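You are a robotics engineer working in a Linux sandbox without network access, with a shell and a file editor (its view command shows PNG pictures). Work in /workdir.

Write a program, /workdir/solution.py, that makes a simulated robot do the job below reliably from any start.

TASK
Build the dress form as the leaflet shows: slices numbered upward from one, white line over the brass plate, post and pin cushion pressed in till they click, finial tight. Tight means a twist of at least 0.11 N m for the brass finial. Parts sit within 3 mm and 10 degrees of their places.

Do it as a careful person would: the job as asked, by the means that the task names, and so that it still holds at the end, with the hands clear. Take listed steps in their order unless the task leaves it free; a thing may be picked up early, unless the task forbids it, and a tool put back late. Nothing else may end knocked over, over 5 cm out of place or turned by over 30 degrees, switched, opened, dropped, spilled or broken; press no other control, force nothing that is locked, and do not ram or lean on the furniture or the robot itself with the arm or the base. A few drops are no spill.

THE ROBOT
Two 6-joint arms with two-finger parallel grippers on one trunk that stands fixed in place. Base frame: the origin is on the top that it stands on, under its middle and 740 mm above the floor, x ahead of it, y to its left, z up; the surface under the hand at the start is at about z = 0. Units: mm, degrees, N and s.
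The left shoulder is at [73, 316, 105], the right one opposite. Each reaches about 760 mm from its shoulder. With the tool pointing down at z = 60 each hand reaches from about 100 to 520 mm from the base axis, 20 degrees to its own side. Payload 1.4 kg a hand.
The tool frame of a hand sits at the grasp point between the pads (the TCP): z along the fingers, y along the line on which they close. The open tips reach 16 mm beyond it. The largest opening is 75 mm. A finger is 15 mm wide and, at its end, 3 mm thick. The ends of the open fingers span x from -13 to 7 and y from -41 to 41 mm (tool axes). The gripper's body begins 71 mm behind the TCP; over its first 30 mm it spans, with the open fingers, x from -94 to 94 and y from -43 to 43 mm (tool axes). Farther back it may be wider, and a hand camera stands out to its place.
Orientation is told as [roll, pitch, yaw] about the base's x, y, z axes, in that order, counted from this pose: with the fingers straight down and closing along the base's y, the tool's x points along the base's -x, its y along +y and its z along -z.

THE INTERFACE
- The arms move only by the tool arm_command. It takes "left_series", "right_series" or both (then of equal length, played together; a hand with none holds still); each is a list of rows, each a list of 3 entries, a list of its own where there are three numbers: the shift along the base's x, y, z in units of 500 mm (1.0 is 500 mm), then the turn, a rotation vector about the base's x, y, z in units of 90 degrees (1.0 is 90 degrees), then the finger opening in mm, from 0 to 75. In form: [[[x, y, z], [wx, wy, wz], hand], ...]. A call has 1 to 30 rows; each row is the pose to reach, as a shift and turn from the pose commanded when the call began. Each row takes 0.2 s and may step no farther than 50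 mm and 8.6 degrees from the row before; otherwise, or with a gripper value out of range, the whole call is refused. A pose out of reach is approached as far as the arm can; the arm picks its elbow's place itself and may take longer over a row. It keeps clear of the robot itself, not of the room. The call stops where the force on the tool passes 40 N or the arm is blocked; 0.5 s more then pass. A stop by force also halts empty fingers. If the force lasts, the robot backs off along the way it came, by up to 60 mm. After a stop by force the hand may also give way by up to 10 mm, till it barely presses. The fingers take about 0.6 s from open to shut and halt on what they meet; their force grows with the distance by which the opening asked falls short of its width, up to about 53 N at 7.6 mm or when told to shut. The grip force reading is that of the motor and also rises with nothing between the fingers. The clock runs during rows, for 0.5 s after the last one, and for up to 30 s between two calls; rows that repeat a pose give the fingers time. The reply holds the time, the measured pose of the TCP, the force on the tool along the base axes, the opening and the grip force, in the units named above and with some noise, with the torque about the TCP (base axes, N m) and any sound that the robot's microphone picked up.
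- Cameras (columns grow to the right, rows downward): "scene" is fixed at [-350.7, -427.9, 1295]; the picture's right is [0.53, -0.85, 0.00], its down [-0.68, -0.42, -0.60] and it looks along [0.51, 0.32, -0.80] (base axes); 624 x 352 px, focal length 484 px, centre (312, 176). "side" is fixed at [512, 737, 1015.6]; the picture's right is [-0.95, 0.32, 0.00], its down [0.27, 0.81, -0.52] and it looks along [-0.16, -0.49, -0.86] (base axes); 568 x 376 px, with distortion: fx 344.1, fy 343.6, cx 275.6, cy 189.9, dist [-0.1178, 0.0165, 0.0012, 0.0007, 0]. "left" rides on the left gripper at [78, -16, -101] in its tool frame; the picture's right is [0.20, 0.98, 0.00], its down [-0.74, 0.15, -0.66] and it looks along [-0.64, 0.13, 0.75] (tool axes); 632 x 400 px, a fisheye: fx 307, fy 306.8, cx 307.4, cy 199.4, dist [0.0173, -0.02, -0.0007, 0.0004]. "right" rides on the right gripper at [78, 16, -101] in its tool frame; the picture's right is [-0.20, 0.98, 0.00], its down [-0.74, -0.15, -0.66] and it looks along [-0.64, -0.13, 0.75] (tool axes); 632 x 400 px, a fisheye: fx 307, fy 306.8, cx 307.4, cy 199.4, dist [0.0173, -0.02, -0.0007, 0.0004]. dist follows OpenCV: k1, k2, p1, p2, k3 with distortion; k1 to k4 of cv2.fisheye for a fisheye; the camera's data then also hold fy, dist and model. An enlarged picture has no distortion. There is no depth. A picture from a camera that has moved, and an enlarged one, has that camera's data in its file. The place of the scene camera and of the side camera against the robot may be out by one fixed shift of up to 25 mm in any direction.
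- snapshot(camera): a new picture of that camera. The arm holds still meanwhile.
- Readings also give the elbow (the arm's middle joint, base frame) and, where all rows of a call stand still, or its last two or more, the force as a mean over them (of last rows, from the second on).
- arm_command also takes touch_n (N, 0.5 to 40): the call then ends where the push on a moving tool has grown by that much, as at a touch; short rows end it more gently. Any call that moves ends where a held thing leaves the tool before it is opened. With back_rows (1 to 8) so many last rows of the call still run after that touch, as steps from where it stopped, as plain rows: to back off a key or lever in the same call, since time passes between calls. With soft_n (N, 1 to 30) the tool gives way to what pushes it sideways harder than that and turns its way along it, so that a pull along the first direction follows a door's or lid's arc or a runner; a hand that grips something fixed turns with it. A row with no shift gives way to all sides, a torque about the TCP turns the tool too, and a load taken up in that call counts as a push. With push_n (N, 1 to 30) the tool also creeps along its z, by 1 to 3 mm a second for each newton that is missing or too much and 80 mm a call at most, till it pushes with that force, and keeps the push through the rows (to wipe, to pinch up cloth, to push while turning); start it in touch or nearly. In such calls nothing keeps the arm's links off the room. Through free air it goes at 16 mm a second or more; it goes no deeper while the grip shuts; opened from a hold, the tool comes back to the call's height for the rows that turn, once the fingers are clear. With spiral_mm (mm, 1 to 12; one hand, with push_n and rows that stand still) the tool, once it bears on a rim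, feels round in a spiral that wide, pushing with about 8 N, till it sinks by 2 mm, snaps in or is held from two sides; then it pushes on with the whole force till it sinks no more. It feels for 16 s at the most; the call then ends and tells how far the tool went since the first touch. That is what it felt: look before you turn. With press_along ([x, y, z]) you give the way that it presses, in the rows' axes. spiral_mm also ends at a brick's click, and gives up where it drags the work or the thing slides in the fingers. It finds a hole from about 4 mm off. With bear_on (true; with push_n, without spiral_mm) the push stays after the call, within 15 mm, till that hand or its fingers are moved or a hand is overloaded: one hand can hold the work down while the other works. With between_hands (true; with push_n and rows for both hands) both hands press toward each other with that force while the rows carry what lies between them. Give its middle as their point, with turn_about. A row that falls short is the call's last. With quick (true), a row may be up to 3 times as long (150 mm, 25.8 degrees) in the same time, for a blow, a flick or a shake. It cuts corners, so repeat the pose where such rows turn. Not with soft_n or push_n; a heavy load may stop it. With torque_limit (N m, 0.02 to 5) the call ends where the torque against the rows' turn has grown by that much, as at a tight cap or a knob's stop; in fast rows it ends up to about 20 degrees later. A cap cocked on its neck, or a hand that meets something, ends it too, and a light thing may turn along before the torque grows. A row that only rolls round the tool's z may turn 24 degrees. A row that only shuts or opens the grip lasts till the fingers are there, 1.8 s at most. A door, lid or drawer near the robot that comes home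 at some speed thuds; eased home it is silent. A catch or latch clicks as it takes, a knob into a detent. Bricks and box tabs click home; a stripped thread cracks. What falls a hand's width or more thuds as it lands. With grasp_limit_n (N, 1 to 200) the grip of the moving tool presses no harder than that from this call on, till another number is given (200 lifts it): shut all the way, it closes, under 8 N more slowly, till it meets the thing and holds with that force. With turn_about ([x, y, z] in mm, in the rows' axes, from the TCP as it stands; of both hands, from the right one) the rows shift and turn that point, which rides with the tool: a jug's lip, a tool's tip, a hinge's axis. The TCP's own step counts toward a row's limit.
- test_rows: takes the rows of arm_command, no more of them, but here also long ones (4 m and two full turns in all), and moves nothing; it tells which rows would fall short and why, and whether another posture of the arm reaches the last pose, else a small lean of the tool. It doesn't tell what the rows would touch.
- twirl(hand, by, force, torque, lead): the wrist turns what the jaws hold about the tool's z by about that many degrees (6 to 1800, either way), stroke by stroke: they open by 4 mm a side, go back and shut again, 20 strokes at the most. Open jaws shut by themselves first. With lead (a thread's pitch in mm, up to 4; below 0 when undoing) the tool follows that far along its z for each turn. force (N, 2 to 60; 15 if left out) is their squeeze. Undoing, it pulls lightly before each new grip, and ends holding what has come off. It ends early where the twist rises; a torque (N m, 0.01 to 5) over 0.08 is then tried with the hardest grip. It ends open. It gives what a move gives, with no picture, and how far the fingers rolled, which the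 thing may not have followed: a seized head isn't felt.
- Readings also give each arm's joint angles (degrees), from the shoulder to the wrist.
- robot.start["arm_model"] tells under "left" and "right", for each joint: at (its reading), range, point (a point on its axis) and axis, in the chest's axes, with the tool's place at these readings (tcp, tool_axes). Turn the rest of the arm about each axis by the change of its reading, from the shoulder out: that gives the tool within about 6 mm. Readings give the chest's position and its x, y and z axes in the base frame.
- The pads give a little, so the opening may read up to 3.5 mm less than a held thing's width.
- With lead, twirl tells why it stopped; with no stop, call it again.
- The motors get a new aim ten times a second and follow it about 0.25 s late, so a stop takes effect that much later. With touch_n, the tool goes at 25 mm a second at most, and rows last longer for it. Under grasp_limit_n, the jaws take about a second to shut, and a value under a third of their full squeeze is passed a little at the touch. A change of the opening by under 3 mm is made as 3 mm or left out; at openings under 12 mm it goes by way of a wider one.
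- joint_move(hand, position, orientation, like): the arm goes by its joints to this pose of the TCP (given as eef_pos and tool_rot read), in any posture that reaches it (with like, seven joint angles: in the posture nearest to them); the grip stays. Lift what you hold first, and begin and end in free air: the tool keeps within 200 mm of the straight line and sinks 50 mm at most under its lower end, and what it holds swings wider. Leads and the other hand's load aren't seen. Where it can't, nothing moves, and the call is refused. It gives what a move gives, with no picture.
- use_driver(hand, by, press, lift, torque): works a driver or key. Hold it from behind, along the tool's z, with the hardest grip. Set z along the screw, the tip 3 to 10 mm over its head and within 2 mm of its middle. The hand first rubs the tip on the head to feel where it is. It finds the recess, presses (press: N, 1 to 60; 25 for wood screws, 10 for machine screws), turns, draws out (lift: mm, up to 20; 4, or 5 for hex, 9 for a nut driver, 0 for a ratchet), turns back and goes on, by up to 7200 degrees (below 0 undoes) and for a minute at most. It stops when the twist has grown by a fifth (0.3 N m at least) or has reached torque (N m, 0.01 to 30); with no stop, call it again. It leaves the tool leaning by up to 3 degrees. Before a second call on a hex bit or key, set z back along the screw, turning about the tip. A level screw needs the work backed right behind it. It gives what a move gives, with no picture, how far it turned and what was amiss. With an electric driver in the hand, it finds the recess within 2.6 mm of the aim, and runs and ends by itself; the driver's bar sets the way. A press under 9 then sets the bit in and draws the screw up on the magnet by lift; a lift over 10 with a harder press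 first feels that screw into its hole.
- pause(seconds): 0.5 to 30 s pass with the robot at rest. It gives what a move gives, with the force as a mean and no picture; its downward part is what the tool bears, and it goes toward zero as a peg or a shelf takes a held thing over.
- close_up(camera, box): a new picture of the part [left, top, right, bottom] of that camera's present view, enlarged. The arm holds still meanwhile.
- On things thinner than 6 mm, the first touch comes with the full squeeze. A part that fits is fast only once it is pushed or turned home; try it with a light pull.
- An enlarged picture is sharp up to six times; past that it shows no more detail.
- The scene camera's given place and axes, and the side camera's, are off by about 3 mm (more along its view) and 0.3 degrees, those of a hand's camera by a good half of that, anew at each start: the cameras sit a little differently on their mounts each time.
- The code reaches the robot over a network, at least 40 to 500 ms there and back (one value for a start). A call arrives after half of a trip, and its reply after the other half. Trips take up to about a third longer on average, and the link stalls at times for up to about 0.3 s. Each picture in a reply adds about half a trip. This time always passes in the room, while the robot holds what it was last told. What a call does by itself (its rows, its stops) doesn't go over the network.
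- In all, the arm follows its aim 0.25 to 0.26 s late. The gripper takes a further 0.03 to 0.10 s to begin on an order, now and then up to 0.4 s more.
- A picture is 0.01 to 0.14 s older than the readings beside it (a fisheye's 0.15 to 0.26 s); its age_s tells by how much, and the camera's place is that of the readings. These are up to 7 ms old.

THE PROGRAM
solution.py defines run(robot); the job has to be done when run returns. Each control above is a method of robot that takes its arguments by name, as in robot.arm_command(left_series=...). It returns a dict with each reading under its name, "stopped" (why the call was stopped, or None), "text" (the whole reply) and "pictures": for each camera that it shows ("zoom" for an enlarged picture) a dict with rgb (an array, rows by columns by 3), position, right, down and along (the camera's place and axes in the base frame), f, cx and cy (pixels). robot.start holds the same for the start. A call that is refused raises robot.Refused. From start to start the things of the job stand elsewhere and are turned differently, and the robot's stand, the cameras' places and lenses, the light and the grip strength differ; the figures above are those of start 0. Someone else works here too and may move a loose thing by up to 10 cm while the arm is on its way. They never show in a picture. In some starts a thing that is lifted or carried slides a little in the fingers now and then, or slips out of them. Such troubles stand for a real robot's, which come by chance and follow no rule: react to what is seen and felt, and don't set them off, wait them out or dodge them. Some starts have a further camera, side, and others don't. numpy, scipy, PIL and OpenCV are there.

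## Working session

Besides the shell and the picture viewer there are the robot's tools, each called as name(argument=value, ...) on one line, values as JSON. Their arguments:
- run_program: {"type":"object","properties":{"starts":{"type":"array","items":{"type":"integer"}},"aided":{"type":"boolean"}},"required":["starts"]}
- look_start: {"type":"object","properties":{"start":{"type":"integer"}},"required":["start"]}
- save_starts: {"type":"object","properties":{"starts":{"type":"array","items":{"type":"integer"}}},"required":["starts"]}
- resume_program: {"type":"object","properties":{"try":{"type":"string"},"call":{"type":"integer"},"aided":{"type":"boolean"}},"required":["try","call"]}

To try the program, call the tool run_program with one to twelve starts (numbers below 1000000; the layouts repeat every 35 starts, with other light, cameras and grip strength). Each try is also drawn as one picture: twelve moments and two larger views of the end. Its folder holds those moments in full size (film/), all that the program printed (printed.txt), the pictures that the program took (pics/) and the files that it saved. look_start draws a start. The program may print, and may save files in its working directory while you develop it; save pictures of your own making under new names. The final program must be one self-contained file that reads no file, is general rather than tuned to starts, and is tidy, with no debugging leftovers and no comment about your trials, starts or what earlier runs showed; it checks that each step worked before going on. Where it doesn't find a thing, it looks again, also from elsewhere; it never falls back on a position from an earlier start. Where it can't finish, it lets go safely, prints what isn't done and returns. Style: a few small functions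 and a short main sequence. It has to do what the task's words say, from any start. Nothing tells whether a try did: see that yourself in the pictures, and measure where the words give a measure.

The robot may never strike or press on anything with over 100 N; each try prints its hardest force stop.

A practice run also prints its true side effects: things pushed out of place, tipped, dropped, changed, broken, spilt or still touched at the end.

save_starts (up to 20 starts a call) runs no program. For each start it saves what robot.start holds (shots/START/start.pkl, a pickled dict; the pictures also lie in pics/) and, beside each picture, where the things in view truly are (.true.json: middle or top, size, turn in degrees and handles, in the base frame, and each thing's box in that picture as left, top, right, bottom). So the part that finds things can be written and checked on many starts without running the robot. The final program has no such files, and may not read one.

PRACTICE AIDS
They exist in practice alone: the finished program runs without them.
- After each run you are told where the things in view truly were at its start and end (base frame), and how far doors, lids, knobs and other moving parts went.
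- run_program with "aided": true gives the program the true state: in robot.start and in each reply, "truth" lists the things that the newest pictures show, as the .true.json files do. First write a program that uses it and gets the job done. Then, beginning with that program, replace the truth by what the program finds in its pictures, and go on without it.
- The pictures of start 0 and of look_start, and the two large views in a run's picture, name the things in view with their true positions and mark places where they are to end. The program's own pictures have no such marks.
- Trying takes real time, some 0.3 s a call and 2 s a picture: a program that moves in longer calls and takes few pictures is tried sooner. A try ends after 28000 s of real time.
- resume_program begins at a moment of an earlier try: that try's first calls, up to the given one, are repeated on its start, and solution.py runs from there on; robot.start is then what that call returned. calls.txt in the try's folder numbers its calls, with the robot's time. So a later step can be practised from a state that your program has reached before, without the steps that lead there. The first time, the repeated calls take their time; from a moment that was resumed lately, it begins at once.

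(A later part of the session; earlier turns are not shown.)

```bash
cd /workdir && cat src/a_geom.py src/b_pic.py src/c_arm.py
```

```text
"""Builds the dress form with the two arms and their hand cameras.

Lengths are in mm, angles in degrees, poses are 4 x 4 matrices in the base frame.
"""
import contextlib
import copy
import itertools
from dataclasses import dataclass, field

import cv2
import numpy as np
from scipy import ndimage
from scipy.linalg import block_diag
from scipy.spatial.transform import Rotation

UP = np.array([0.0, 0.0, 1.0])
DOWN = np.diag([-1.0, 1.0, -1.0])


class Failed(Exception):
    """A step did not work."""


class Missing(Exception):
    """A part is not to be found."""


# ---------------------------------------------------------------- geometry

def rot(vector):
    return Rotation.from_rotvec(np.array(vector, float), degrees=True).as_matrix()


def rotvec(matrix):
    return Rotation.from_matrix(matrix[..., :3, :3]).as_rotvec(degrees=True)


def frame(axes=np.eye(3), at=(0, 0, 0)):
    axes, at = np.asarray(axes, float), np.asarray(at, float)
    pose = np.zeros(np.broadcast_shapes(axes.shape[:-2], at.shape[:-1]) + (4, 4))
    pose[..., :3, :3], pose[..., :3, 3], pose[..., 3, 3] = axes, at, 1
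    return pose


def inv(pose):
    return np.linalg.inv(pose)


def apply(pose, points):
    return np.asarray(points, float) @ np.swapaxes(pose[..., :3, :3], -1, -2) + (
        pose[..., None, :3, 3] if pose.ndim > 2 else pose[:3, 3])


def shifted(pose, by):
    return frame(at=by) @ pose


def turned(pose, vector, about):
    return frame(rot(vector), about) @ frame(at=-np.asarray(about, float)) @ pose


def norm(v):
    return np.linalg.norm(v, axis=-1)


def unit(v):
    return v / (norm(v)[..., None] + 1e-12)


def wrap(angle, period=360):
    return (angle + period / 2) % period - period / 2


def heading(v):
    return np.degrees(np.arctan2(v[..., 1], v[..., 0]))


def toward(angle):
    a = np.radians(angle)
    return np.stack([np.cos(a), np.sin(a), 0 * a], -1)


def lean(pose):
    return np.degrees(np.arccos(np.clip(pose[2, 2], -1, 1)))


def apart(a, b):
    """Distance and angle between poses."""
    cosine = ((a[..., :3, :3] * b[..., :3, :3]).sum((-1, -2)) - 1) / 2
    return norm(a[..., :3, 3] - b[..., :3, 3]), np.degrees(np.arccos(np.clip(cosine, -1, 1)))


def flat(at, yaw=0.0):
    return frame(rot(UP * yaw), at)


def tool(at, azimuth, tilt=0.0, spin=0.0):
    """Hand pose whose fingers lean from straight down toward the azimuth; the camera trails them."""
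    return frame(rot(UP * azimuth) @ rot(np.multiply(tilt, [0, -1, 0])) @ rot(UP * spin) @ DOWN, at)


def between(a, b, step=20.0, turn=6.0):
    """Poses along the straight way from a (left out) to b."""
    distance, angle = apart(a, b)
    count = int(max(distance / step, angle / turn)) + 1
    part = np.arange(1, count + 1)[:, None] / count
    return frame(rot(part * rotvec(b @ inv(a))) @ a[:3, :3], a[:3, 3] + part * (b[:3, 3] - a[:3, 3]))


def filled(corners, step):
    """Points spread over a box-like solid given by its 2 x 2 x 2 corners."""
    grid = np.array(corners, float)
    for axis in range(3):
        low, high = np.take(grid, [0], axis), np.take(grid, [1], axis)
        count = int(norm(high - low).max() / step) + 2
        grid = np.concatenate([low + (high - low) * t for t in np.linspace(0, 1, count)], axis)
    skin = np.ones(grid.shape[:3], bool)
    skin[1:-1, 1:-1, 1:-1] = False
    return grid[skin]


def box(xs, ys, zs):
    return np.array([[[(x, y, z) for z in zs] for y in ys] for x in xs], float)


# ---------------------------------------------------------------- the arm's build

SHOULDER = np.array([20.0, 0.0, 105.0])
UPPER_ARM, FOREARM, FOREARM_BEND, WRIST_LINK = 264.0, 252.2, 13.76, 74.0
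WRIST_TO_TCP = np.array([44.0, 0.0, 166.3])
JOINT_LOW = np.array([-140.0, -88, 16, -88, -88, -118])
JOINT_HIGH = np.array([140.0, 118, 175, 88, 88, 118])
JOINT_STIFFNESS = np.radians([80.0, 80, 80, 10, 10, 10])
JOINT_LAG = np.array([0.15, 0.27, 0.1, 0.3, 0.22, 0.25])
FINGER_SECTIONS = [(16, -9, 7, 3), (6, -14, 7, 5), (-20, -36, 8, 12), (-48, -66, 10, 19),
                   (-62, -94, 11, 23), (-78, -94, 11, 23)]


def links(q, foot):
    """Shoulder, elbow, forearm end, wrist and tool pose for joint angles q."""
    q = np.asarray(q, float)
    swing = frame(rot(q[..., :1] * UP), foot)

    def pitched(angle):
        return frame(rot(angle[..., None] * [0, 1, 0]))

    shoulder = swing @ frame(at=SHOULDER) @ pitched(q[..., 1])
    elbow = shoulder @ frame(at=UP * UPPER_ARM) @ pitched(q[..., 2] - FOREARM_BEND)
    end = elbow @ frame(at=UP * FOREARM) @ pitched(q[..., 3] + FOREARM_BEND - 180)
    wrist = end @ frame(at=-UP * WRIST_LINK) @ frame(rot(q[..., 4:5] * [1, 0, 0]))
    hand = wrist @ frame(rot(q[..., 5:6] * UP) @ DOWN) @ frame(at=WRIST_TO_TCP)
    return shoulder, elbow, end, wrist, hand


def solve_joints(pose, foot):
    """Joint angles for a tool pose; nan where it is out of reach."""
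    wrist = pose[..., :3, 3] - pose[..., :3, :3] @ WRIST_TO_TCP - foot
    yaw = heading(wrist)
    m = rot(-yaw[..., None] * UP) @ pose[..., :3, :3] @ DOWN
    pitch = np.arctan2(m[..., 0, 2], m[..., 2, 2])
    out = norm(wrist[..., :2]) + WRIST_LINK * np.sin(pitch) - SHOULDER[0]
    high = wrist[..., 2] + WRIST_LINK * np.cos(pitch) - SHOULDER[2]
    cosine = (out ** 2 + high ** 2 - UPPER_ARM ** 2 - FOREARM ** 2) / (2 * UPPER_ARM * FOREARM)
    bend = np.arccos(np.where(np.abs(cosine) <= 1, cosine, np.nan))
    lift = np.arctan2(out, high) - np.arctan2(FOREARM * np.sin(bend), UPPER_ARM + FOREARM * np.cos(bend))
    bend = bend + np.radians(FOREARM_BEND)
    rest = [lift, bend, np.pi + pitch - lift - bend, np.arcsin(np.clip(-m[..., 1, 2], -1, 1)),
            np.arctan2(m[..., 1, 0], m[..., 1, 1])]
    return np.stack([yaw, *np.degrees(rest)], -1)


def leeway(q):
    """How far each joint is from its ends; toward the stretched elbow, that counts by the reach that is left."""
    left = np.minimum(q - JOINT_LOW, JOINT_HIGH - q)
    left[..., 2] = np.minimum(left[..., 2], (q[..., 2] - FOREARM_BEND) ** 2 / 160 - 1.1)
    return left


def finger_solids(gap):
    """Convex pieces of both fingers, in the tool frame."""
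    return [np.array([[[(x, side * (gap / 2 + y), z) for y in (0, thick)] for x in (back, front)]
                      for z, back, front, thick in pair])
            for side in (-1, 1) for pair in zip(FINGER_SECTIONS, FINGER_SECTIONS[1:])]


PALM = box((-94, 12), (-45, 45), (-95, -71))
MOTOR = box((-85, -12), (-31, 31), (-195, -95))


# ---------------------------------------------------------------- pictures

class Picture:
    """A picture of a hand camera with its lens and its calibrated pose."""

    def __init__(self, data, hand, joints, mount, gap):
        self.rgb = np.asarray(data["rgb"])
        self.hand, self.joints, self.gap = hand, joints, gap
        self.centre = np.array([data["cx"], data["cy"]]) - 0.5
        self.focal = np.array([data["f"], data.get("fy", data["f"])])
        self.lens = data["dist"] if data.get("model") == "fisheye" else None
        axes = Rotation.from_matrix(np.transpose([data["right"], data["down"], data["along"]]))
        self.read_pose = frame(axes.as_matrix(), data["position"])
        self.pose, self.mount = self.read_pose, mount
        self._free, self._smoothed = None, {}

    @property
    def eye(self):
        return self.pose[:3, 3]

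    def bend(self, angle):
        return 1 + np.polyval([*self.lens[::-1], 0], angle ** 2)

    def pixels(self, local):
        if self.lens is None:
            plane = local[..., :2] / np.maximum(local[..., 2:], 1e-3)
        else:
            angle = np.minimum(np.arctan2(norm(local[..., :2]), local[..., 2]), 1.5)
            plane = unit(local[..., :2]) * (angle * self.bend(angle))[..., None]
        return np.clip(plane * self.focal + self.centre, -9000, 9000)

    def project(self, points):
        return self.pixels(apply(inv(self.pose), points))

    def rays(self, pixels):
        """Directions in the camera's own axes."""
        plane = (np.asarray(pixels, float) - self.centre) / self.focal
        if self.lens is None:
            return unit(np.concatenate([plane, np.ones_like(plane[..., :1])], -1))
        angle = radius = norm(plane)
        for _ in range(6):
            angle = radius / self.bend(angle)
        return np.concatenate([unit(plane) * np.sin(angle)[..., None], np.cos(angle)[..., None]], -1)

    def cover(self, solids, margin=1.5):
        """Mask of the pixels within a margin (mm) of convex solids, each given by points on it."""
        mask = np.zeros(self.rgb.shape[:2], np.uint8)
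        distance = max([norm(solid - self.eye).mean() for solid in solids[:1]] + [100])
        for solid in solids:
            cv2.fillConvexPoly(mask, cv2.convexHull(self.project(solid).astype(np.int32)), 1)
        return cv2.distanceTransform(1 - mask, cv2.DIST_L2, 3) <= margin * self.focal[0] / distance

    @property
    def free(self):
        """Mask of the pixels that show neither the gripper nor the lens's rim."""
        if self._free is None:
            hand = self.pose @ inv(self.mount)
            self._free = ~self.cover([apply(hand, filled(solid, 15)) for solid in finger_solids(self.gap) + [PALM + 5 * UP]])
            if self.lens is not None:
                grid = np.indices(self._free.shape)[::-1].transpose(1, 2, 0)
                self._free &= norm(grid - self.centre) < self.focal[0]
            self._free[[0, 1, -2, -1]] = self._free[:, [0, 1, -2, -1]] = False
        return self._free

    def without(self, solids, margin=1.5):
        """A copy in which these solids hide what is behind them."""
        other = copy.copy(self)
        other._free = self.free & ~self.cover(solids, margin)
        return other

    def shows(self, pixels):
        height, width = self.free.shape
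        u, v = np.moveaxis(np.rint(pixels).astype(int), -1, 0)
        return self.free[np.clip(v, 0, height - 1), np.clip(u, 0, width - 1)]

    def colours(self, pixels, image=None):
        """Colours at an array of pixels."""
        image = self.rgb if image is None else image
        where = np.asarray(pixels, np.float32)
        rows = where if where.ndim == 3 else where.reshape(-1, 1, 2)
        found = cv2.remap(image, rows, None, cv2.INTER_LINEAR, borderMode=cv2.BORDER_REPLICATE)
        return found.reshape(where.shape[:-1] + image.shape[2:]).astype(np.float32)

    def smoothed(self, pixels):
        """The picture on a logarithmic scale, blurred for sampling it in steps of so many pixels."""
        level = int(np.clip(round(np.log2(pixels)), 0, 4))
        if level not in self._smoothed:
            self._smoothed[level] = np.log(cv2.GaussianBlur(self.rgb.astype(np.float32), None, 0.6 * 2 ** level) + 25)
        return self._smoothed[level]

    def lines(self, pixels):
        """Edges, widened to about so many pixels, as the cosine and sine of twice their direction."""
        level = int(np.clip(round(np.log2(pixels)), 0, 4))
        if -level - 1 not in self._smoothed:
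            image = self.smoothed(2 ** level / 2)
            across, down = (cv2.Sobel(image, cv2.CV_32F, *order, scale=max(1, 2 ** level / 2) / 4) for order in ((1, 0), (0, 1)))
            power = (across ** 2 + down ** 2).sum(2)
            field = np.dstack([(down ** 2 - across ** 2).sum(2), -2 * (across * down).sum(2)])
            field /= (0.5 * power + cv2.GaussianBlur(power, None, 1.5 * 2 ** level) + 0.06 ** 2)[..., None]
            self._smoothed[-level - 1] = cv2.GaussianBlur(field, None, 0.6 * 2 ** level)
        return self._smoothed[-level - 1] * self.free[..., None]


# ---------------------------------------------------------------- one arm

OFFSET, SAG, MOUNT_TURN, MOUNT_SHIFT, FOOT_SHIFT = slice(0, 6), 6, slice(7, 10), slice(10, 13), slice(13, 16)
ERROR_SPREAD = np.array([1.5, 1.5, 1.5, 4, 4, 4, 0.3, 0.2, 0.2, 0.2, 1.5, 1.5, 2.0, 6, 4, 4])


class Arm:
    """One arm: its readings, its calibration and its elementary moves.

    Poses going in and out are true poses; the calibration turns them into readings and back.
    """

    def __init__(self, robot, name):
        self.robot, self.name, self.reply = robot, name, robot.start
        self.foot = np.array([*robot.start["arm_model"][name]["point"][0][:2], 0.0])
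        self.side = np.sign(self.foot[1])
        self.errors, self.stand = np.zeros(len(ERROR_SPREAD)), frame()
        self.aim, self.lead, self.gap, self.load, self.held = self.joints, np.zeros(6), 75.0, None, None
        self.fisheye = Picture(robot.start["pictures"][name], name, None, None, self.gap)
        self.given_mount = self.fisheye.mount = inv(self.reading) @ self.fisheye.read_pose
        self.sounds = ""

    def value(self, key):
        return np.array(self.reply[f"{self.name}_{key}"], float)

    @property
    def reading(self):
        axes = Rotation.from_euler("xyz", self.value("tool_rot"), degrees=True).as_matrix()
        return frame(axes @ DOWN, self.value("eef_pos"))

    @property
    def empty(self):
        return self.value("finger_gap") < 3

    @property
    def clicked(self):
        return "snap" in self.sounds or "click" in self.sounds

    def read_joints(self, reading):
        return solve_joints(reading, self.foot)

    @property
    def joints(self):
        yaw, lift, _, bend, pitch, swing, spin = self.value("joint angles")
        q = self.read_joints(self.reading)
        told = np.array([-self.side * yaw, lift, bend, pitch, self.side * (swing - 90), self.side * spin])
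        return q if np.abs(q - told).max() < 1 else told

    def slack(self, q, errors=None):
        """True joint angles less the read ones."""
        errors = self.errors if errors is None else errors
        reach = np.sin(np.radians(q[..., 1])) + 0.6 * np.sin(np.radians(q[..., 1] + q[..., 2] - FOREARM_BEND))
        return errors[OFFSET] + errors[SAG] * reach[..., None] * np.eye(6)[1]

    def true_pose(self, q, errors=None):
        errors = self.errors if errors is None else errors
        return self.stand @ links(q + self.slack(q, errors), self.foot + errors[FOOT_SHIFT])[-1]

    def mount(self, errors=None):
        errors = self.errors if errors is None else errors
        return self.given_mount @ frame(rot(errors[MOUNT_TURN]), errors[MOUNT_SHIFT])

    @property
    def pose(self):
        return self.true_pose(self.joints)

    def joints_for(self, pose, margin=2.0):
        """Joint readings at which the tool truly has this pose; nan where there are none."""
        q = solve_joints(inv(self.stand) @ pose, self.foot + self.errors[FOOT_SHIFT])
        q = q - self.slack(q)
        inside = leeway(q).min(-1) > margin
        return np.where(inside[..., None], q, np.nan)

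    def reaches(self, poses, margin=2.0):
        return bool(np.isfinite(self.joints_for(np.asarray(poses), margin)).all())

    def play(self, joints, rest=0, **options):
        """Commands a series of joint readings, as far as there are any. Returns why it was stopped, or None.

        Each joint is told to go a little farther, by as much as its friction holds it back.
        """
        within = np.logical_and.accumulate(np.isfinite(joints).all(1))
        series = [self.aim + self.lead]
        for q in joints[within]:
            self.aim, self.lead = q, np.clip(self.lead + 4 * (q - self.aim), -JOINT_LAG, JOINT_LAG)
            series.append(self.aim + self.lead)
        stopped = self.command(links(series + series[-1:] * rest, self.foot)[-1], **options)
        if stopped:
            self.aim, self.lead = self.joints, np.zeros(6)
        if self.load and self.gap == 0 and (self.empty or "left the tool" in str(stopped)):
            raise Failed(f"the {self.load.name} slipped out of the fingers")
        return stopped or (None if within.all() else "out of reach")

    def command(self, readings, **options):
        """Moves the tool from the first of these poses through the others."""
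        readings = [readings[0]] + [pose for a, b in zip(readings, readings[1:]) for pose in between(a, b, 48, 8.3)]
        while len(readings) > 1:
            origin, size = readings[0], 1
            while size < min(30, len(readings) - 1) and apart(readings[size + 1], origin)[1] < 150:
                size += 1
            rows = [[((pose[:3, 3] - origin[:3, 3]) / 500).tolist(),
                     (rotvec(pose @ inv(origin)) / 90).tolist(), float(self.gap)] for pose in readings[1:size + 1]]
            self.reply, readings = self.robot.arm_command(**{f"{self.name}_series": rows}, **options), readings[size:]
            self.sounds += " ".join(line for line in self.reply["text"].splitlines() if line.startswith("heard"))
            if self.reply["stopped"] or "out of reach" in self.reply["text"]:
                return self.reply["stopped"] or "out of reach"
        return None

    @property
    def goal(self):
        """The true pose that was last commanded."""
        return self.true_pose(self.aim)

    def reckon(self):
        """Counts further moves from where the arm is, not from where it was told to be."""
        self.aim = self.joints

    def follow(self, poses, rest=0, **options):
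        return self.play(self.joints_for(np.array(poses), margin=-1), rest, **options)

    def line(self, pose, step=15.0, rest=0, **options):
        """Moves straight to a pose."""
        return self.follow(between(self.goal, pose, step), rest, **options)

    def settle(self, pose, within=0.7, tries=6):
        """Comes to rest at a nearby pose in free air; the last bit is made up by halves, as the joints jitter."""
        for _ in range(tries):
            distance, angle = apart(self.pose, pose)
            if distance < within and angle < within:
                break
            self.reckon()
            if distance < 3.5 and self.reaches(pose, -1):
                self.aim = (self.aim + self.joints_for(pose, -1)) / 2
            self.line(pose, rest=1)
        self.reckon()

    def grip(self, gap, force=200):
        self.gap = gap
        self.play(self.aim[None], rest=1, grasp_limit_n=force)
        return float(self.value("finger_gap"))

    def press(self, origin, force):
        """Sets the soft joints off from a posture so that the tool pushes down with a force and nothing else."""
        slopes = (links(origin + 0.01 * np.eye(6), self.foot)[-1][:, 2, 3] - links(origin, self.foot)[-1][2, 3]) / 0.01
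        goal = origin - force * slopes * np.degrees(1e-3) / JOINT_STIFFNESS
        return self.play(joint_steps(self.aim, goal, 1.0), rest=1)

    def place_camera(self, picture):
        read = links(picture.joints, self.foot)[-1]
        picture.pose = self.true_pose(picture.joints) @ self.mount() @ inv(read @ self.given_mount) @ picture.read_pose
        picture.mount = inv(self.true_pose(picture.joints)) @ picture.pose
        return picture

    def picture(self, data):
        return self.place_camera(Picture(data, self.name, self.joints, None, float(self.value("finger_gap"))))

    def snapshot(self):
        return self.picture(self.robot.snapshot(camera=self.name)["pictures"][self.name])

    def close_up(self, point, radius):
        """An enlarged picture of what lies within a radius of a point."""
        local = apply(inv(self.pose @ self.mount()), point)
        height, width = self.fisheye.rgb.shape[:2]
        half = np.clip(self.fisheye.focal[0] * radius / norm(local), 53, 150)
        u, v = np.clip(self.fisheye.pixels(local), half, [width - half, height - half])
        corners = [int(u - half), int(v - half), int(u + half), int(v + half)]
        return self.picture(self.robot.close_up(camera=self.name, box=corners)["pictures"]["zoom"])

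    def hand_solids(self, gap):
        """The hand's convex pieces, in the tool frame."""
        camera = apply(self.mount(), box((-12, 12), (-12, 12), (-24, 0)))
        stalk = np.array([box((-20, -10), (-5, 5), (-140, -130))[0], (camera[:, :, 0] + camera.mean((0, 1, 2))) / 2])
        return finger_solids(gap) + [PALM, MOTOR, camera, stalk]

    def hand_points(self, gap):
        """Points on the hand, in the tool frame."""
        return np.concatenate([filled(solid, 15 if solid is MOTOR else 9) for solid in self.hand_solids(gap)])

    def body(self, q, hand):
        """Points on the arm and on the hand for rows of joint readings, and whether the hand spares its own arm."""
        shoulder, elbow, end, _, pose = self.stand @ links(q + self.slack(q), self.foot + self.errors[FOOT_SHIFT])
        hand = apply(pose, hand)
        beside = apply(inv(shoulder), hand)
        beside[..., 2] -= np.clip(beside[..., 2], 0, UPPER_ARM)
        post = hand - self.foot - UP * np.clip(hand[..., 2:], 0, SHOULDER[2])
        points = [apply(shoulder, UPPER_POINTS), apply(elbow, FORE_POINTS), apply(end, WRIST_POINTS), hand]
        return np.concatenate(points, -2), np.minimum(norm(beside), norm(post)).min(-1) > 55

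    @property
    def points(self):
        return self.body(self.joints[None], self.hand_points(75.0))[0][0]

    @property
    def hulls(self):
        return [apply(self.pose, filled(solid, 20)) for solid in self.hand_solids(float(self.value("finger_gap")))]


UPPER_POINTS = filled(box((-32, 32), (-32, 32), (90, 300)), 22)
FORE_POINTS = filled(box((-55, 45), (-32, 32), (0, 280)), 22)
WRIST_POINTS = filled(box((-30, 85), (-32, 32), (-105, 0)), 22)


# ---------------------------------------------------------------- free space

class Ground:
    """Heights of everything on the table, on a grid; the arms keep above it."""

    CELL, CORNER, SHAPE = 2.0, np.array([-120.0, -900.0]), (480, 1050)
    PLACES = np.moveaxis(np.indices(SHAPE), 0, -1) * CELL + CORNER

    def __init__(self, heights=None):
        self.heights = np.zeros(self.SHAPE, np.float32) if heights is None else heights.astype(np.float32)

    @classmethod
    def cells(cls, points):
        index = np.rint((np.asarray(points)[..., :2] - cls.CORNER) / cls.CELL).astype(int)
        return np.clip(index[..., 0], 0, cls.SHAPE[0] - 1), np.clip(index[..., 1], 0, cls.SHAPE[1] - 1)

    @classmethod
    def distances(cls, mask):
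        """The distance from the nearest cell of a mask, in the place of heights."""
        return cls(cv2.distanceTransform((~mask).astype(np.uint8), cv2.DIST_L2, 5) * cls.CELL)

    def at(self, points):
        return self.heights[self.cells(points)]

    def with_solid(self, points):
        """The ground with the outline of these points raised to the highest of them."""
        heights, mask = self.heights.copy(), np.zeros(self.SHAPE, np.uint8)
        cv2.fillConvexPoly(mask, cv2.convexHull(np.stack(self.cells(points)[::-1], -1).astype(np.int32)), 1)
        heights[mask > 0] = np.maximum(heights[mask > 0], np.max(np.asarray(points)[:, 2]))
        return Ground(heights)

    def with_points(self, points, radius):
        heights = np.zeros(self.SHAPE, np.float32)
        np.maximum.at(heights, self.cells(points), points[:, 2])
        return Ground(np.maximum(self.heights, Ground(heights).grown(radius).heights))

    def grown(self, radius, how=cv2.MORPH_DILATE):
        size = 2 * int(round(radius / self.CELL)) + 1
        return Ground(cv2.morphologyEx(self.heights, how, cv2.getStructuringElement(cv2.MORPH_ELLIPSE, (size, size))))

    def opened(self, radius):
        return self.grown(radius, cv2.MORPH_OPEN)

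    @property
    def surface(self):
        return np.dstack([self.PLACES, self.heights])


class Room:
    """Tells how far an arm stays from the floor it may graze and from the things it has to avoid."""

    MARGINS = np.array([1.5, 4, 8, 14, 22])

    def __init__(self, arm, floor, things):
        self.arm, self.floor = arm, floor
        grown = np.array([things.grown(margin).heights for margin in self.MARGINS])
        self.tops = np.where(grown > 0, grown + self.MARGINS[:, None, None], -99).astype(np.float32)

    def margins(self, q, hand):
        """Room above the floor and around things, for rows of joint readings; negative where there is none."""
        points, spared = self.arm.body(q, hand)
        rows, columns = Ground.cells(points)
        free = (points[..., 2] > self.tops[:, rows, columns]).all(-1) & spared
        return (points[..., 2] - self.floor.heights[rows, columns]).min(-1), np.where(free.T, self.MARGINS, -1).max(-1)

    def margin(self, poses, gap, spare=2.0):
        """Room around things for poses of the hand; negative where a pose is barred."""
        q = self.arm.joints_for(np.reshape(poses, (-1, 4, 4)), spare)
        result, hand = np.full(len(q), -1.0), self.arm.hand_points(gap)
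        inside = np.flatnonzero(np.isfinite(q[:, 0]))
        for part in np.split(inside, range(100, len(inside), 100)) if len(inside) else []:
            above, around = self.margins(q[part], hand)
            result[part] = np.where(above > -3, around, -1)
        return result.reshape(np.shape(poses)[:-2])


def joint_steps(a, b, size):
    count = int(np.max(np.abs(b - a) * [1.5, 1.3, 1.2, 0.8, 0.7, 0.6]) / size) + 1
    return a + (b - a) * np.arange(1, count + 1)[:, None] / count


def find_path(start, goal, is_free, rng):
    """Waypoints in joint space between two free postures, by two trees that grow together; or None."""
    def passes(a, b):
        return is_free(joint_steps(a, b, 2.0)).all()

    low = np.minimum(np.minimum(start, goal) - 10, [start[0] - 20, -70, 50, 20, -30, -60])
    high = np.maximum(np.maximum(start, goal) + 10, [start[0] + 20, 30, 150, 84, 30, 60])
    low, high = np.maximum(low, JOINT_LOW + 3), np.minimum(high, JOINT_HIGH - 3)
    trees = [[[start]], [[goal]]]
    path = [start, goal] if passes(start, goal) else None
    for turn in range(1500):
        if path:
            break
        grow, meet = trees[turn % 2], trees[1 - turn % 2]
        wish = rng.uniform(low, high)
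        branch = min(grow, key=lambda way: norm(way[-1] - wish))
        step = branch[-1] + (wish - branch[-1]) * min(1, rng.uniform(10, 60) / norm(wish - branch[-1]))
        if passes(branch[-1], step):
            grow.append(branch + [step])
            other = min(meet, key=lambda way: norm(way[-1] - step))
            if passes(step, other[-1]):
                path = (grow[-1] + other[::-1])[::-1 if turn % 2 else 1]
    for _ in range(30 if path and len(path) > 2 else 0):
        fine = [start] + [q for a, b in zip(path, path[1:]) for q in joint_steps(a, b, 12.0)]
        i, j = sorted(rng.choice(len(fine), 2, replace=False))
        if passes(fine[i], fine[j]):
            path = fine[:i + 1] + fine[j:]
    return path


def row_steps(path, foot):
    """Cuts a joint path into evenly long rows that the arm accepts."""
    fine = np.concatenate([path[:1]] + [joint_steps(a, b, 0.4) for a, b in zip(path, path[1:])])
    poses = links(fine, foot)[-1]
    distance, angle = apart(poses[1:], poses[:-1])
    progress = np.concatenate([[0], np.cumsum(np.maximum(distance / 36, angle / 6.8))])
    count = int(progress[-1]) + 1
    marks = np.concatenate([[0.4], np.arange(1, count), [count - 0.4, count]]) * progress[-1] / count
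    return fine[np.minimum(np.searchsorted(progress, marks), len(fine) - 1)]


def travel(room, goal):
    """Moves the room's arm, with what it holds, through free air to a pose."""
    arm = room.arm
    ends = np.array([arm.joints, arm.joints_for(goal)])
    if not np.isfinite(ends).all():
        raise Failed(f"a pose is out of the {arm.name} arm's reach")
    hand, places = arm.hand_points(max(arm.gap, float(arm.value("finger_gap")))), arm.true_pose(ends)
    hand = np.concatenate([hand, apply(arm.held, arm.load.solid)]) if arm.load else hand

    def clearance(q):
        above, around = room.margins(q, hand)
        return np.minimum(above / 2, around)

    at_ends = clearance(ends)
    if at_ends[1] < 0:
        raise Failed(f"no room for the {arm.name} arm")

    def is_free(q):
        distance, angle = apart(arm.true_pose(q)[:, None], places)
        needed = (at_ends - [slack, 3] + (distance + 2 * angle) / 6).min(1)
        return clearance(q) >= np.minimum(needed, most)

    for most, slack in ((22, 3), (8, 3), (4, 8), (4, 20)):
        path = find_path(*ends, is_free, np.random.default_rng(0))
        if path:
            arm.reckon()
            stopped = arm.play(row_steps(np.array(path), arm.foot), rest=2)
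            if stopped:
                raise Failed(f"the {arm.name} arm was stopped on its way: {stopped}")
            return
    raise Failed(f"no free way for the {arm.name} arm")
```

```bash
cd /workdir && cat src/d_cal.py src/e_fit.py
```

```text
# ---------------------------------------------------------------- calibration

def features(picture):
    grey = cv2.cvtColor(picture.rgb, cv2.COLOR_RGB2GRAY)
    mask = cv2.erode(picture.free.astype(np.uint8), np.ones((11, 11), np.uint8))
    spots, looks = cv2.SIFT_create(1200, contrastThreshold=0.015, enable_precise_upscale=True).detectAndCompute(grey, mask)
    if len(spots) < 8:
        return np.zeros((0, 3)), np.zeros((0, 128), np.float32)
    return picture.rays([spot.pt for spot in spots]), np.sqrt(looks / looks.sum(1, keepdims=True))


def matches(one, other):
    """Index pairs of features that look alike and fit one relative camera pose."""
    if min(len(one[0]), len(other[0])) < 12:
        return []
    alike = one[1] @ other[1].T
    second, best = np.sqrt(np.maximum(0, 2 - 2 * np.partition(alike, -2, 1)[:, -2:])).T
    pairs = np.stack([np.arange(len(alike)), alike.argmax(1)], 1)[best < 0.75 * second]
    if len(pairs) < 12:
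        return []
    a, b = one[0][pairs[:, 0]], other[0][pairs[:, 1]]
    _, good = cv2.findEssentialMat(a[:, :2] / a[:, 2:], b[:, :2] / b[:, 2:], np.eye(3), cv2.RANSAC, 0.99, 0.004, 120)
    return pairs[good[:, 0] > 0] if good is not None and good.sum() >= 12 else []


def crossing(eyes, rays):
    """The point nearest to some rays."""
    across = np.eye(3) - rays[:, :, None] * rays[:, None, :]
    return np.linalg.solve(across.sum(0) + 1e-6 * np.eye(3), np.einsum("nij,nj->i", across, eyes))


def tracks(pictures):
    """Points seen in several pictures, and their sightings as picture index, point index and ray."""
    found = [features(picture) for picture in pictures]
    group = {}
    for i, j in itertools.combinations(range(len(pictures)), 2):
        for a, b in matches(found[i], found[j]):
            joined = group.get((i, a), {(i, a)}) | group.get((j, b), {(j, b)})
            if len({index for index, _ in joined}) == len(joined):
                group.update({member: joined for member in joined})
    points, sightings = [], []
    for members in sorted({tuple(sorted(members)) for members in group.values() if len(members) > 2}):
        eyes = np.array([pictures[i].eye for i, _ in members])
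        rays = np.array([pictures[i].pose[:3, :3] @ found[i][0][k] for i, k in members])
        point = crossing(eyes, rays)
        agree = (unit(point - eyes) * rays).sum(1) > np.cos(0.16)
        if agree.sum() > 2 and norm(point - eyes).min() > 90:
            sightings += [(i, len(points), *found[i][0][k]) for (i, k), ok in zip(members, agree) if ok]
            points.append(point)
    if len(points) < 60:
        raise Failed("too few landmarks to calibrate the arms")
    sightings = np.array(sightings)
    return np.array(points), sightings[:, 0].astype(int), sightings[:, 1].astype(int), sightings[:, 2:]


def camera_slopes(arm, q, errors):
    """A camera's pose and how it shifts and turns with each of the arm's errors."""
    poses = np.array([arm.true_pose(q, e) @ arm.mount(e) for e in np.vstack([errors, errors + 0.01 * np.eye(len(errors))])])
    return poses[0], np.hstack([poses[1:, :3, 3] - poses[0, :3, 3], rotvec(poses[1:] @ inv(poses[0]))]).T / 0.01


def calibrate(arms, pictures):
    """Finds the joint offsets and camera mounts that make the pictures agree. Returns well seen points."""
    points, shot, point, rays = tracks(pictures)
    first = unit(np.cross(rays, [0, 1, 0]))
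    sideways = np.stack([first, np.cross(rays, first)], 1) * pictures[0].focal[0]
    owner = [[arm.name for arm in arms].index(picture.hand) for picture in pictures]
    joints = [arms[k].read_joints(p.read_pose @ inv(arms[k].given_mount)) for k, p in zip(owner, pictures)]
    count, size = len(pictures), len(ERROR_SPREAD)
    shared = size * len(arms)
    spread = np.concatenate([np.tile(ERROR_SPREAD, len(arms)), np.full(6 * count, 0.14)])
    values = np.concatenate([arm.errors for arm in arms] + [np.zeros(6 * count)])
    for step in range(18):
        poses, slopes = np.zeros((count, 4, 4)), np.zeros((count, 6, len(values)))
        for i, k in enumerate(owner):
            errors, play = slice(size * k, size * (k + 1)), slice(shared + 6 * i, shared + 6 * i + 6)
            poses[i], slopes[i, :, errors] = camera_slopes(arms[k], joints[i] + values[play], values[errors])
            slopes[i, :, play] = slopes[i, :, errors][:, OFFSET]
        away = points[point] - poses[shot, :3, 3]
        across = np.einsum("nij,nkj->nik", sideways, poses[shot, :3, :3]) / norm(away)[:, None, None]
        miss = np.einsum("nij,nj->ni", across, away)
        by_point = across - miss[:, :, None] * away[:, None] / norm(away)[:, None, None] ** 2
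        by_camera = np.concatenate([-by_point, np.radians(np.cross(by_point, away[:, None]))], 2)
        weight = 4 / (1 + (norm(miss) / max(0.7, 20 * 0.65 ** step)) ** 2)
        camera_step, point_step = bundle_step(by_camera, by_point, miss, weight, shot, point,
                                              slopes.reshape(6 * count, -1), values, spread)
        values, points = values + camera_step, points + point_step
    for k, arm in enumerate(arms):
        arm.errors = values[size * k:size * (k + 1)]
    for picture, pose, k in zip(pictures, poses, owner):
        picture.pose, picture.mount, picture._free = pose, arms[k].mount(), None
    good = norm(miss) < 1.0
    if min(good[np.array(owner)[shot] == k].sum() for k in range(len(arms))) < 150:
        raise Failed("the pictures do not agree well enough to calibrate the arms")
    firmness = np.zeros((len(points), 3, 3))
    np.add.at(firmness, point[good], np.einsum("nij,nik->njk", by_point, by_point)[good])
    return points[(np.bincount(point[good], minlength=len(points)) > 2) & (np.linalg.eigvalsh(firmness)[:, 0] > 0.02)]


def bundle_step(by_camera, by_point, miss, weight, shot, point, slopes, values, spread):
    """One Gauss-Newton step for the calibration values and the points."""
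    cameras, count = len(slopes) // 6, point.max() + 1
    both = np.concatenate([by_camera, by_point], 2)
    square = np.einsum("n,nij,nik->njk", weight, both, both)
    pull = np.einsum("n,nij,ni->nj", weight, both, miss)
    cc, pp, cp = np.zeros((cameras, cameras, 6, 6)), np.zeros((count, 3, 3)), np.zeros((cameras, count, 6, 3))
    c, p = np.zeros((cameras, 6)), np.zeros((count, 3))
    for total, index, part in ((cc, (shot, shot), square[:, :6, :6]), (pp, point, square[:, 6:, 6:]),
                               (cp, (shot, point), square[:, :6, 6:]), (c, shot, pull[:, :6]), (p, point, pull[:, 6:])):
        np.add.at(total, index, part)
    loose = np.linalg.inv(pp + 1e-5 * np.eye(3))
    cc, coupled, cp = (m.transpose(0, 2, 1, 3).reshape(6 * cameras, -1) for m in (cc, cp @ loose, cp))
    matrix = slopes.T @ (cc - coupled @ cp.T) @ slopes + np.diag(spread ** -2.0)
    step = -np.linalg.solve(matrix, slopes.T @ (c.ravel() - coupled @ p.ravel()) + values / spread ** 2)
    return step, -np.einsum("nij,nj->ni", loose, p + (cp.T @ (slopes @ step)).reshape(-1, 3))


# azimuth, distance and height of the hand; its azimuth against that, tilt and spin
INNER_VIEWS = [(-55, 250, 160, 0, 6, -60), (-50, 350, 150, 0, 8, 90), (-45, 400, 190, 10, 18, 0),
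               (-40, 170, 160, 0, 6, 0), (-35, 200, 160, 0, 6, -85), (-25, 350, 150, 0, 10, 0),
               (-20, 280, 290, 10, 40, 0), (-15, 290, 165, -60, 22, -20), (-5, 330, 150, 0, 7, -95),
               (0, 300, 290, -25, 44, 0), (-5, 280, 165, 50, 22, 20), (0, 340, 150, 0, 9, 0), (0, 150, 160, 0, 7, 0)]
OUTER_VIEWS = [(20, 330, 150, 0, 9, 0), (40, 170, 160, 0, 6, 0), (50, 350, 150, 0, 8, 95), (50, 420, 190, 0, 20, 0),
               (75, 420, 170, 0, 14, 0), (80, 380, 150, 0, 10, -90), (80, 200, 160, 0, 6, 0), (95, 170, 150, 0, 6, 60)]


def view_poses(arm, views):
    return [tool(arm.foot + distance * toward(arm.side * azimuth) + UP * height,
                 arm.side * (azimuth + off), tilt, arm.side * spin)
            for azimuth, distance, height, off, tilt, spin in views]


# ---------------------------------------------------------------- fitting known shapes to pictures
# A shape is a table of samples: point, tangent (zero on a smooth wall), the normals of the two faces
# that meet there, and 1 or -1 where the left side is known to be brighter or darker.

def edge(corners, normal=UP, other=None, bright=0, step=2.0):
    """Samples along straight lines."""
    corners, rows = np.array(corners, float), []
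    for a, b in zip(corners, corners[1:]):
        count = max(2, int(norm(b - a) / step))
        rows += [[*(a + (b - a) * (i + 0.5) / count), *unit(b - a), *normal, *(normal if other is None else other), bright]
                 for i in range(count)]
    return np.array(rows)


def patch(xs, ys, z, bright, step=1.5):
    """The rim of a rectangle that is brighter or darker than the face it lies on."""
    return edge([(xs[i], ys[j], z) for i, j in ((0, 0), (1, 0), (1, 1), (0, 1), (0, 0))], bright=bright, step=step)


def oval(z, front, back=None, side=None, power=2.0):
    """A level, counter-clockwise outline around the z axis."""
    x, y, _ = toward(np.arange(0.0, 360, 5)).T
    sizes = np.where(x > 0, front, back or front), side or front
    radius = (np.abs(x) ** power + np.abs(y) ** power) ** (-1 / power)
    return np.stack([x * radius * sizes[0], y * radius * sizes[1], 0 * x + z], 1)


def along(outline):
    return unit(np.roll(outline, -1, -2) - np.roll(outline, 1, -2))


def rim(outline, normal, other, bright=0):
    every = max(1, round(1.5 / norm(outline[1] - outline[0])))
    columns = np.broadcast_arrays(outline, along(outline), normal, other)
    return np.hstack([*columns, np.full((len(outline), 1), bright)])[::every]


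def loft(outlines):
    """Samples of the solid between outlines, given from the bottom up."""
    rings = np.array(outlines)
    walls = unit(np.cross(along(rings[:-1] + rings[1:]), rings[1:] - rings[:-1]))
    faces = [-UP, *walls, UP]
    rows = [rim(ring, below, above) for ring, below, above in zip(rings, faces, faces[1:])
            if np.mean(np.sum(below * above, -1)) < 0.8]
    for low, high, wall in zip(rings, rings[1:], walls):
        count = int(norm(high - low).mean() / 1.5) + 1
        rows += [np.hstack([low + (high - low) * (i + 0.5) / count, 0 * wall, wall, wall, 0 * wall[:, :1]])
                 for i in range(count)]
    return np.concatenate(rows)


def in_sight(shape, eye, discs):
    """The samples that show as an edge from the eye, with their tangents; discs (z, radius) may hide them."""
    points, tangents, normal, other = np.split(shape[:, :12], 4, 1)
    view = unit(eye - points)
    facing = np.maximum(np.sum(normal * view, 1), np.sum(other * view, 1))
    smooth = ~tangents.any(1)
    seen = np.where(smooth, np.abs(facing) < 0.045, facing > 0.04)
    for z, radius in discs:
        way = (z - points[:, 2]) / (view[:, 2] + 1e-9)
        seen &= (way < 0.1) | (norm((points + way[:, None] * view)[:, :2]) > radius)
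    across = unit(np.where(smooth[:, None], normal, np.cross(view, tangents)))
    return points[seen], across[seen], np.cross(across, view)[seen], shape[seen, 12]


def seen_edges(model, pose, picture):
    """Evenly spread points on the model's edges that a picture shows: points, directions across and ahead, brighter side."""
    points, across, ahead, bright = in_sight(model.shape, apply(inv(pose), picture.eye), model.discs)
    points, across, ahead = apply(pose, points), across @ pose[:3, :3].T, ahead @ pose[:3, :3].T
    pixels = picture.project(points)
    cells = np.rint(pixels / max(1, picture.focal[0] / norm(pose[:3, 3] - picture.eye)))
    keep = np.unique(cells @ [1e5, 1], return_index=True)[1]
    keep = np.sort(keep[picture.shows(pixels[keep])])
    return points[keep], across[keep], ahead[keep], bright[keep]


def edge_offsets(model, pose, picture, reach):
    """Where the picture has each edge of the model: points, directions across, offsets (mm), and clarity."""
    points, across, ahead, bright = seen_edges(model, pose, picture)
    if len(points) < 8:
        return np.zeros((0, 3)), np.zeros((0, 3)), np.zeros(0), np.zeros(0)
    at = picture.project(points)
    by_across, by_ahead = picture.project(points + np.array([across, ahead])) - at
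    scale = np.median(norm(by_across))
    step = max(reach / 10, 0.35 / scale)
    offsets = np.arange(-12, 13) * step
    line = at[:, None] + offsets[:, None] * by_across[:, None]
    image = picture.smoothed(step * scale)
    colours = np.mean([picture.colours(line + side * by_ahead[:, None], image) for side in (-0.6, 0, 0.6)], 0)
    change = colours[:, 2:] - colours[:, :-2]
    strength = np.where(bright[:, None], bright[:, None] * change.sum(2) / 1.7, norm(change)).clip(0)
    strength *= picture.shows(line[:, 1:-1]) * max(1, 1 / (step * scale))
    rows = np.arange(len(at))
    best = 1 + (np.sqrt(strength) * np.exp(-(offsets[1:-1] / (12 * step)) ** 2))[:, 1:-1].argmax(1)
    before, peak, after = (strength[rows, best + i] for i in (-1, 0, 1))
    between_steps = np.clip((after - before) / np.maximum(2 * (2 * peak - before - after), 1e-6), -1, 1)
    clarity = peak ** 2 / (peak ** 2 + 0.08 ** 2) * (peak >= np.maximum(before, after))
    return points, across, offsets[best + 1] + between_steps * step, clarity


@dataclass
class Guess:
    """A rough pose of a model. spread tells how far it may be out: shifts along and turns about the pivot's axes."""
    model: object
    pose: np.ndarray
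    pictures: list
    spread: tuple
    pivot: np.ndarray = None

    def __post_init__(self):
        self.pivot = frame(at=self.pose[:3, 3]) if self.pivot is None else self.pivot

    def centre(self, pose):
        return (pose @ inv(self.pose) @ self.pivot)[:3, 3]

    def gone(self, pose):
        return np.concatenate([self.centre(pose) - self.pivot[:3, 3], rotvec(pose @ inv(self.pose))])

    @property
    def firmness(self):
        axes = block_diag(self.pivot[:3, :3], self.pivot[:3, :3])
        return axes * np.array(self.spread, float) ** -2.0 @ axes.T


def fit_together(guesses, starts, play, reach):
    """Moves models onto their edges in the same views, each of which may be out by its play (mm).

    Returns the poses and, for each model, how well each of its edge points is met.
    """
    poses, shifts, views = list(starts), np.zeros((len(play), 3)), 6 * len(guesses)
    firmness = block_diag(*(guess.firmness for guess in guesses), np.diag(np.repeat(play, 3) ** -2.0))
    grain = min(norm(guesses[0].pivot[:3, 3] - picture.eye) / picture.focal[0] for picture in guesses[0].pictures)
    for span in np.geomspace(reach, min(reach, 1.0), 4).repeat(2):
        rows, centres = [], [guess.centre(pose) for guess, pose in zip(guesses, poses)]
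        for k, (guess, pose) in enumerate(zip(guesses, poses)):
            for i, picture in enumerate(guess.pictures):
                points, across, offsets, clarity = edge_offsets(guess.model, shifted(pose, shifts[i]), picture, span)
                slopes = np.zeros((len(points), len(firmness)))
                slopes[:, 6 * k:6 * k + 6] = np.hstack([across, np.radians(np.cross(points - centres[k], across))])
                slopes[:, views + 3 * i:views + 3 * i + 3] = across
                rows.append((slopes, offsets, clarity, np.full(len(points), k)))
        slopes, offsets, clarity, owner = map(np.concatenate, zip(*rows))
        gone = np.concatenate([guess.gone(pose) for guess, pose in zip(guesses, poses)] + [shifts.ravel()])
        step, width = np.zeros(len(firmness)), max(span / 4, grain / 2)
        for scale in (2 * width, width, width, width):
            weight = clarity / (1 + ((offsets - slopes @ step) / scale) ** 2) ** 2 / (9 * width ** 2)
            step = np.linalg.solve(slopes.T * weight @ slopes + firmness, slopes.T @ (weight * offsets) - firmness @ gone)
        poses = [shifted(turned(pose, by[3:], centre), by[:3]) for pose, centre, by in zip(poses, centres, step[:views].reshape(-1, 6))]
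        shifts += step[views:].reshape(-1, 3)
    met = clarity * np.exp(-((offsets - slopes @ step) / max(0.6, 1.2 * grain)) ** 2)
    return poses, [met[owner == k] for k in range(len(guesses))]


def share(met):
    return float(met.sum() / max(20, len(met)))


def likely_poses(guess, step):
    """The shifted poses within a guess's spread that lay most of its edges on edges of the pictures, with their merits."""
    counts = (2.2 * np.array(guess.spread[:3]) / step).astype(int)
    grid = (np.moveaxis(np.indices(2 * counts + 1), 0, -1) - counts) * step
    moves, total, seen = grid.reshape(-1, 3) @ guess.pivot[:3, :3].T, 0.0, 0
    for picture in guess.pictures:
        points, _, ahead, _ = seen_edges(guess.model, guess.pose, picture)
        every = len(points) // 150 + 1
        if len(points) > 8:
            points, ahead, seen = points[::every], ahead[::every], seen + len(points)
            at = picture.project(points)
            angle, slopes = np.radians(2 * heading(picture.project(points + ahead) - at)), picture.project(points + np.eye(3)[:, None]) - at
            lines = picture.colours(at + np.tensordot(moves, slopes, 1), picture.lines(step * np.median(norm(slopes).max(0))))
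            total = total + every * (lines[..., 0] @ np.cos(angle) + lines[..., 1] @ np.sin(angle))
    merit = np.reshape(total - 0.01 * max(seen, 1) * norm(grid / guess.spread[:3]).ravel() ** 2, grid.shape[:3])
    peaks = np.flatnonzero(merit == ndimage.maximum_filter(merit, 5))
    return [(merit.flat[i], guess, shifted(guess.pose, moves[i])) for i in peaks[np.argsort(-merit.flat[peaks])[:2]]]


@dataclass
class Fit:
    """A model's pose, the share of its edges that are met there, and the weight of that evidence."""
    pose: np.ndarray
    score: float
    weight: float


def locate(*guesses, tries=2, step=1.0):
    """The best fit of a model near any of some guesses."""
    starts, fits = sorted((start for guess in guesses for start in likely_poses(guess, step)), key=lambda start: -start[0]), []
    for _, guess, start in starts[:tries]:
        play = [0.7 if len(guess.pictures) > 1 else 0.01] * len(guess.pictures)
        (pose,), (met,) = fit_together([guess], [start], play, 2.5 * step)
        doubt = 0.005 * guess.gone(pose) @ guess.firmness @ guess.gone(pose)
        fits.append(Fit(pose, share(met), np.sum(met - 0.35 - doubt)))
    return max(fits, key=lambda fit: fit.weight)


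def locate_widely(guess, turns, spread):
    """Like locate; where the model is not plainly there, it is also sought farther off and turned about the pivot's axes."""
    fit, axes = locate(guess), guess.pivot[:3, :3]
    if fit.score > 0.75:
        return fit
    wide = [Guess(guess.model, turned(guess.pose, axes @ turn, guess.pivot[:3, 3]), guess.pictures, spread, guess.pivot) for turn in turns]
    other = locate(*wide, tries=8, step=2.0).pose
    other = locate(Guess(guess.model, other, guess.pictures, guess.spread, frame(axes, guess.centre(other))))
    return other if other.weight > 1.2 * fit.weight and other.score > fit.score + 0.04 else fit
```

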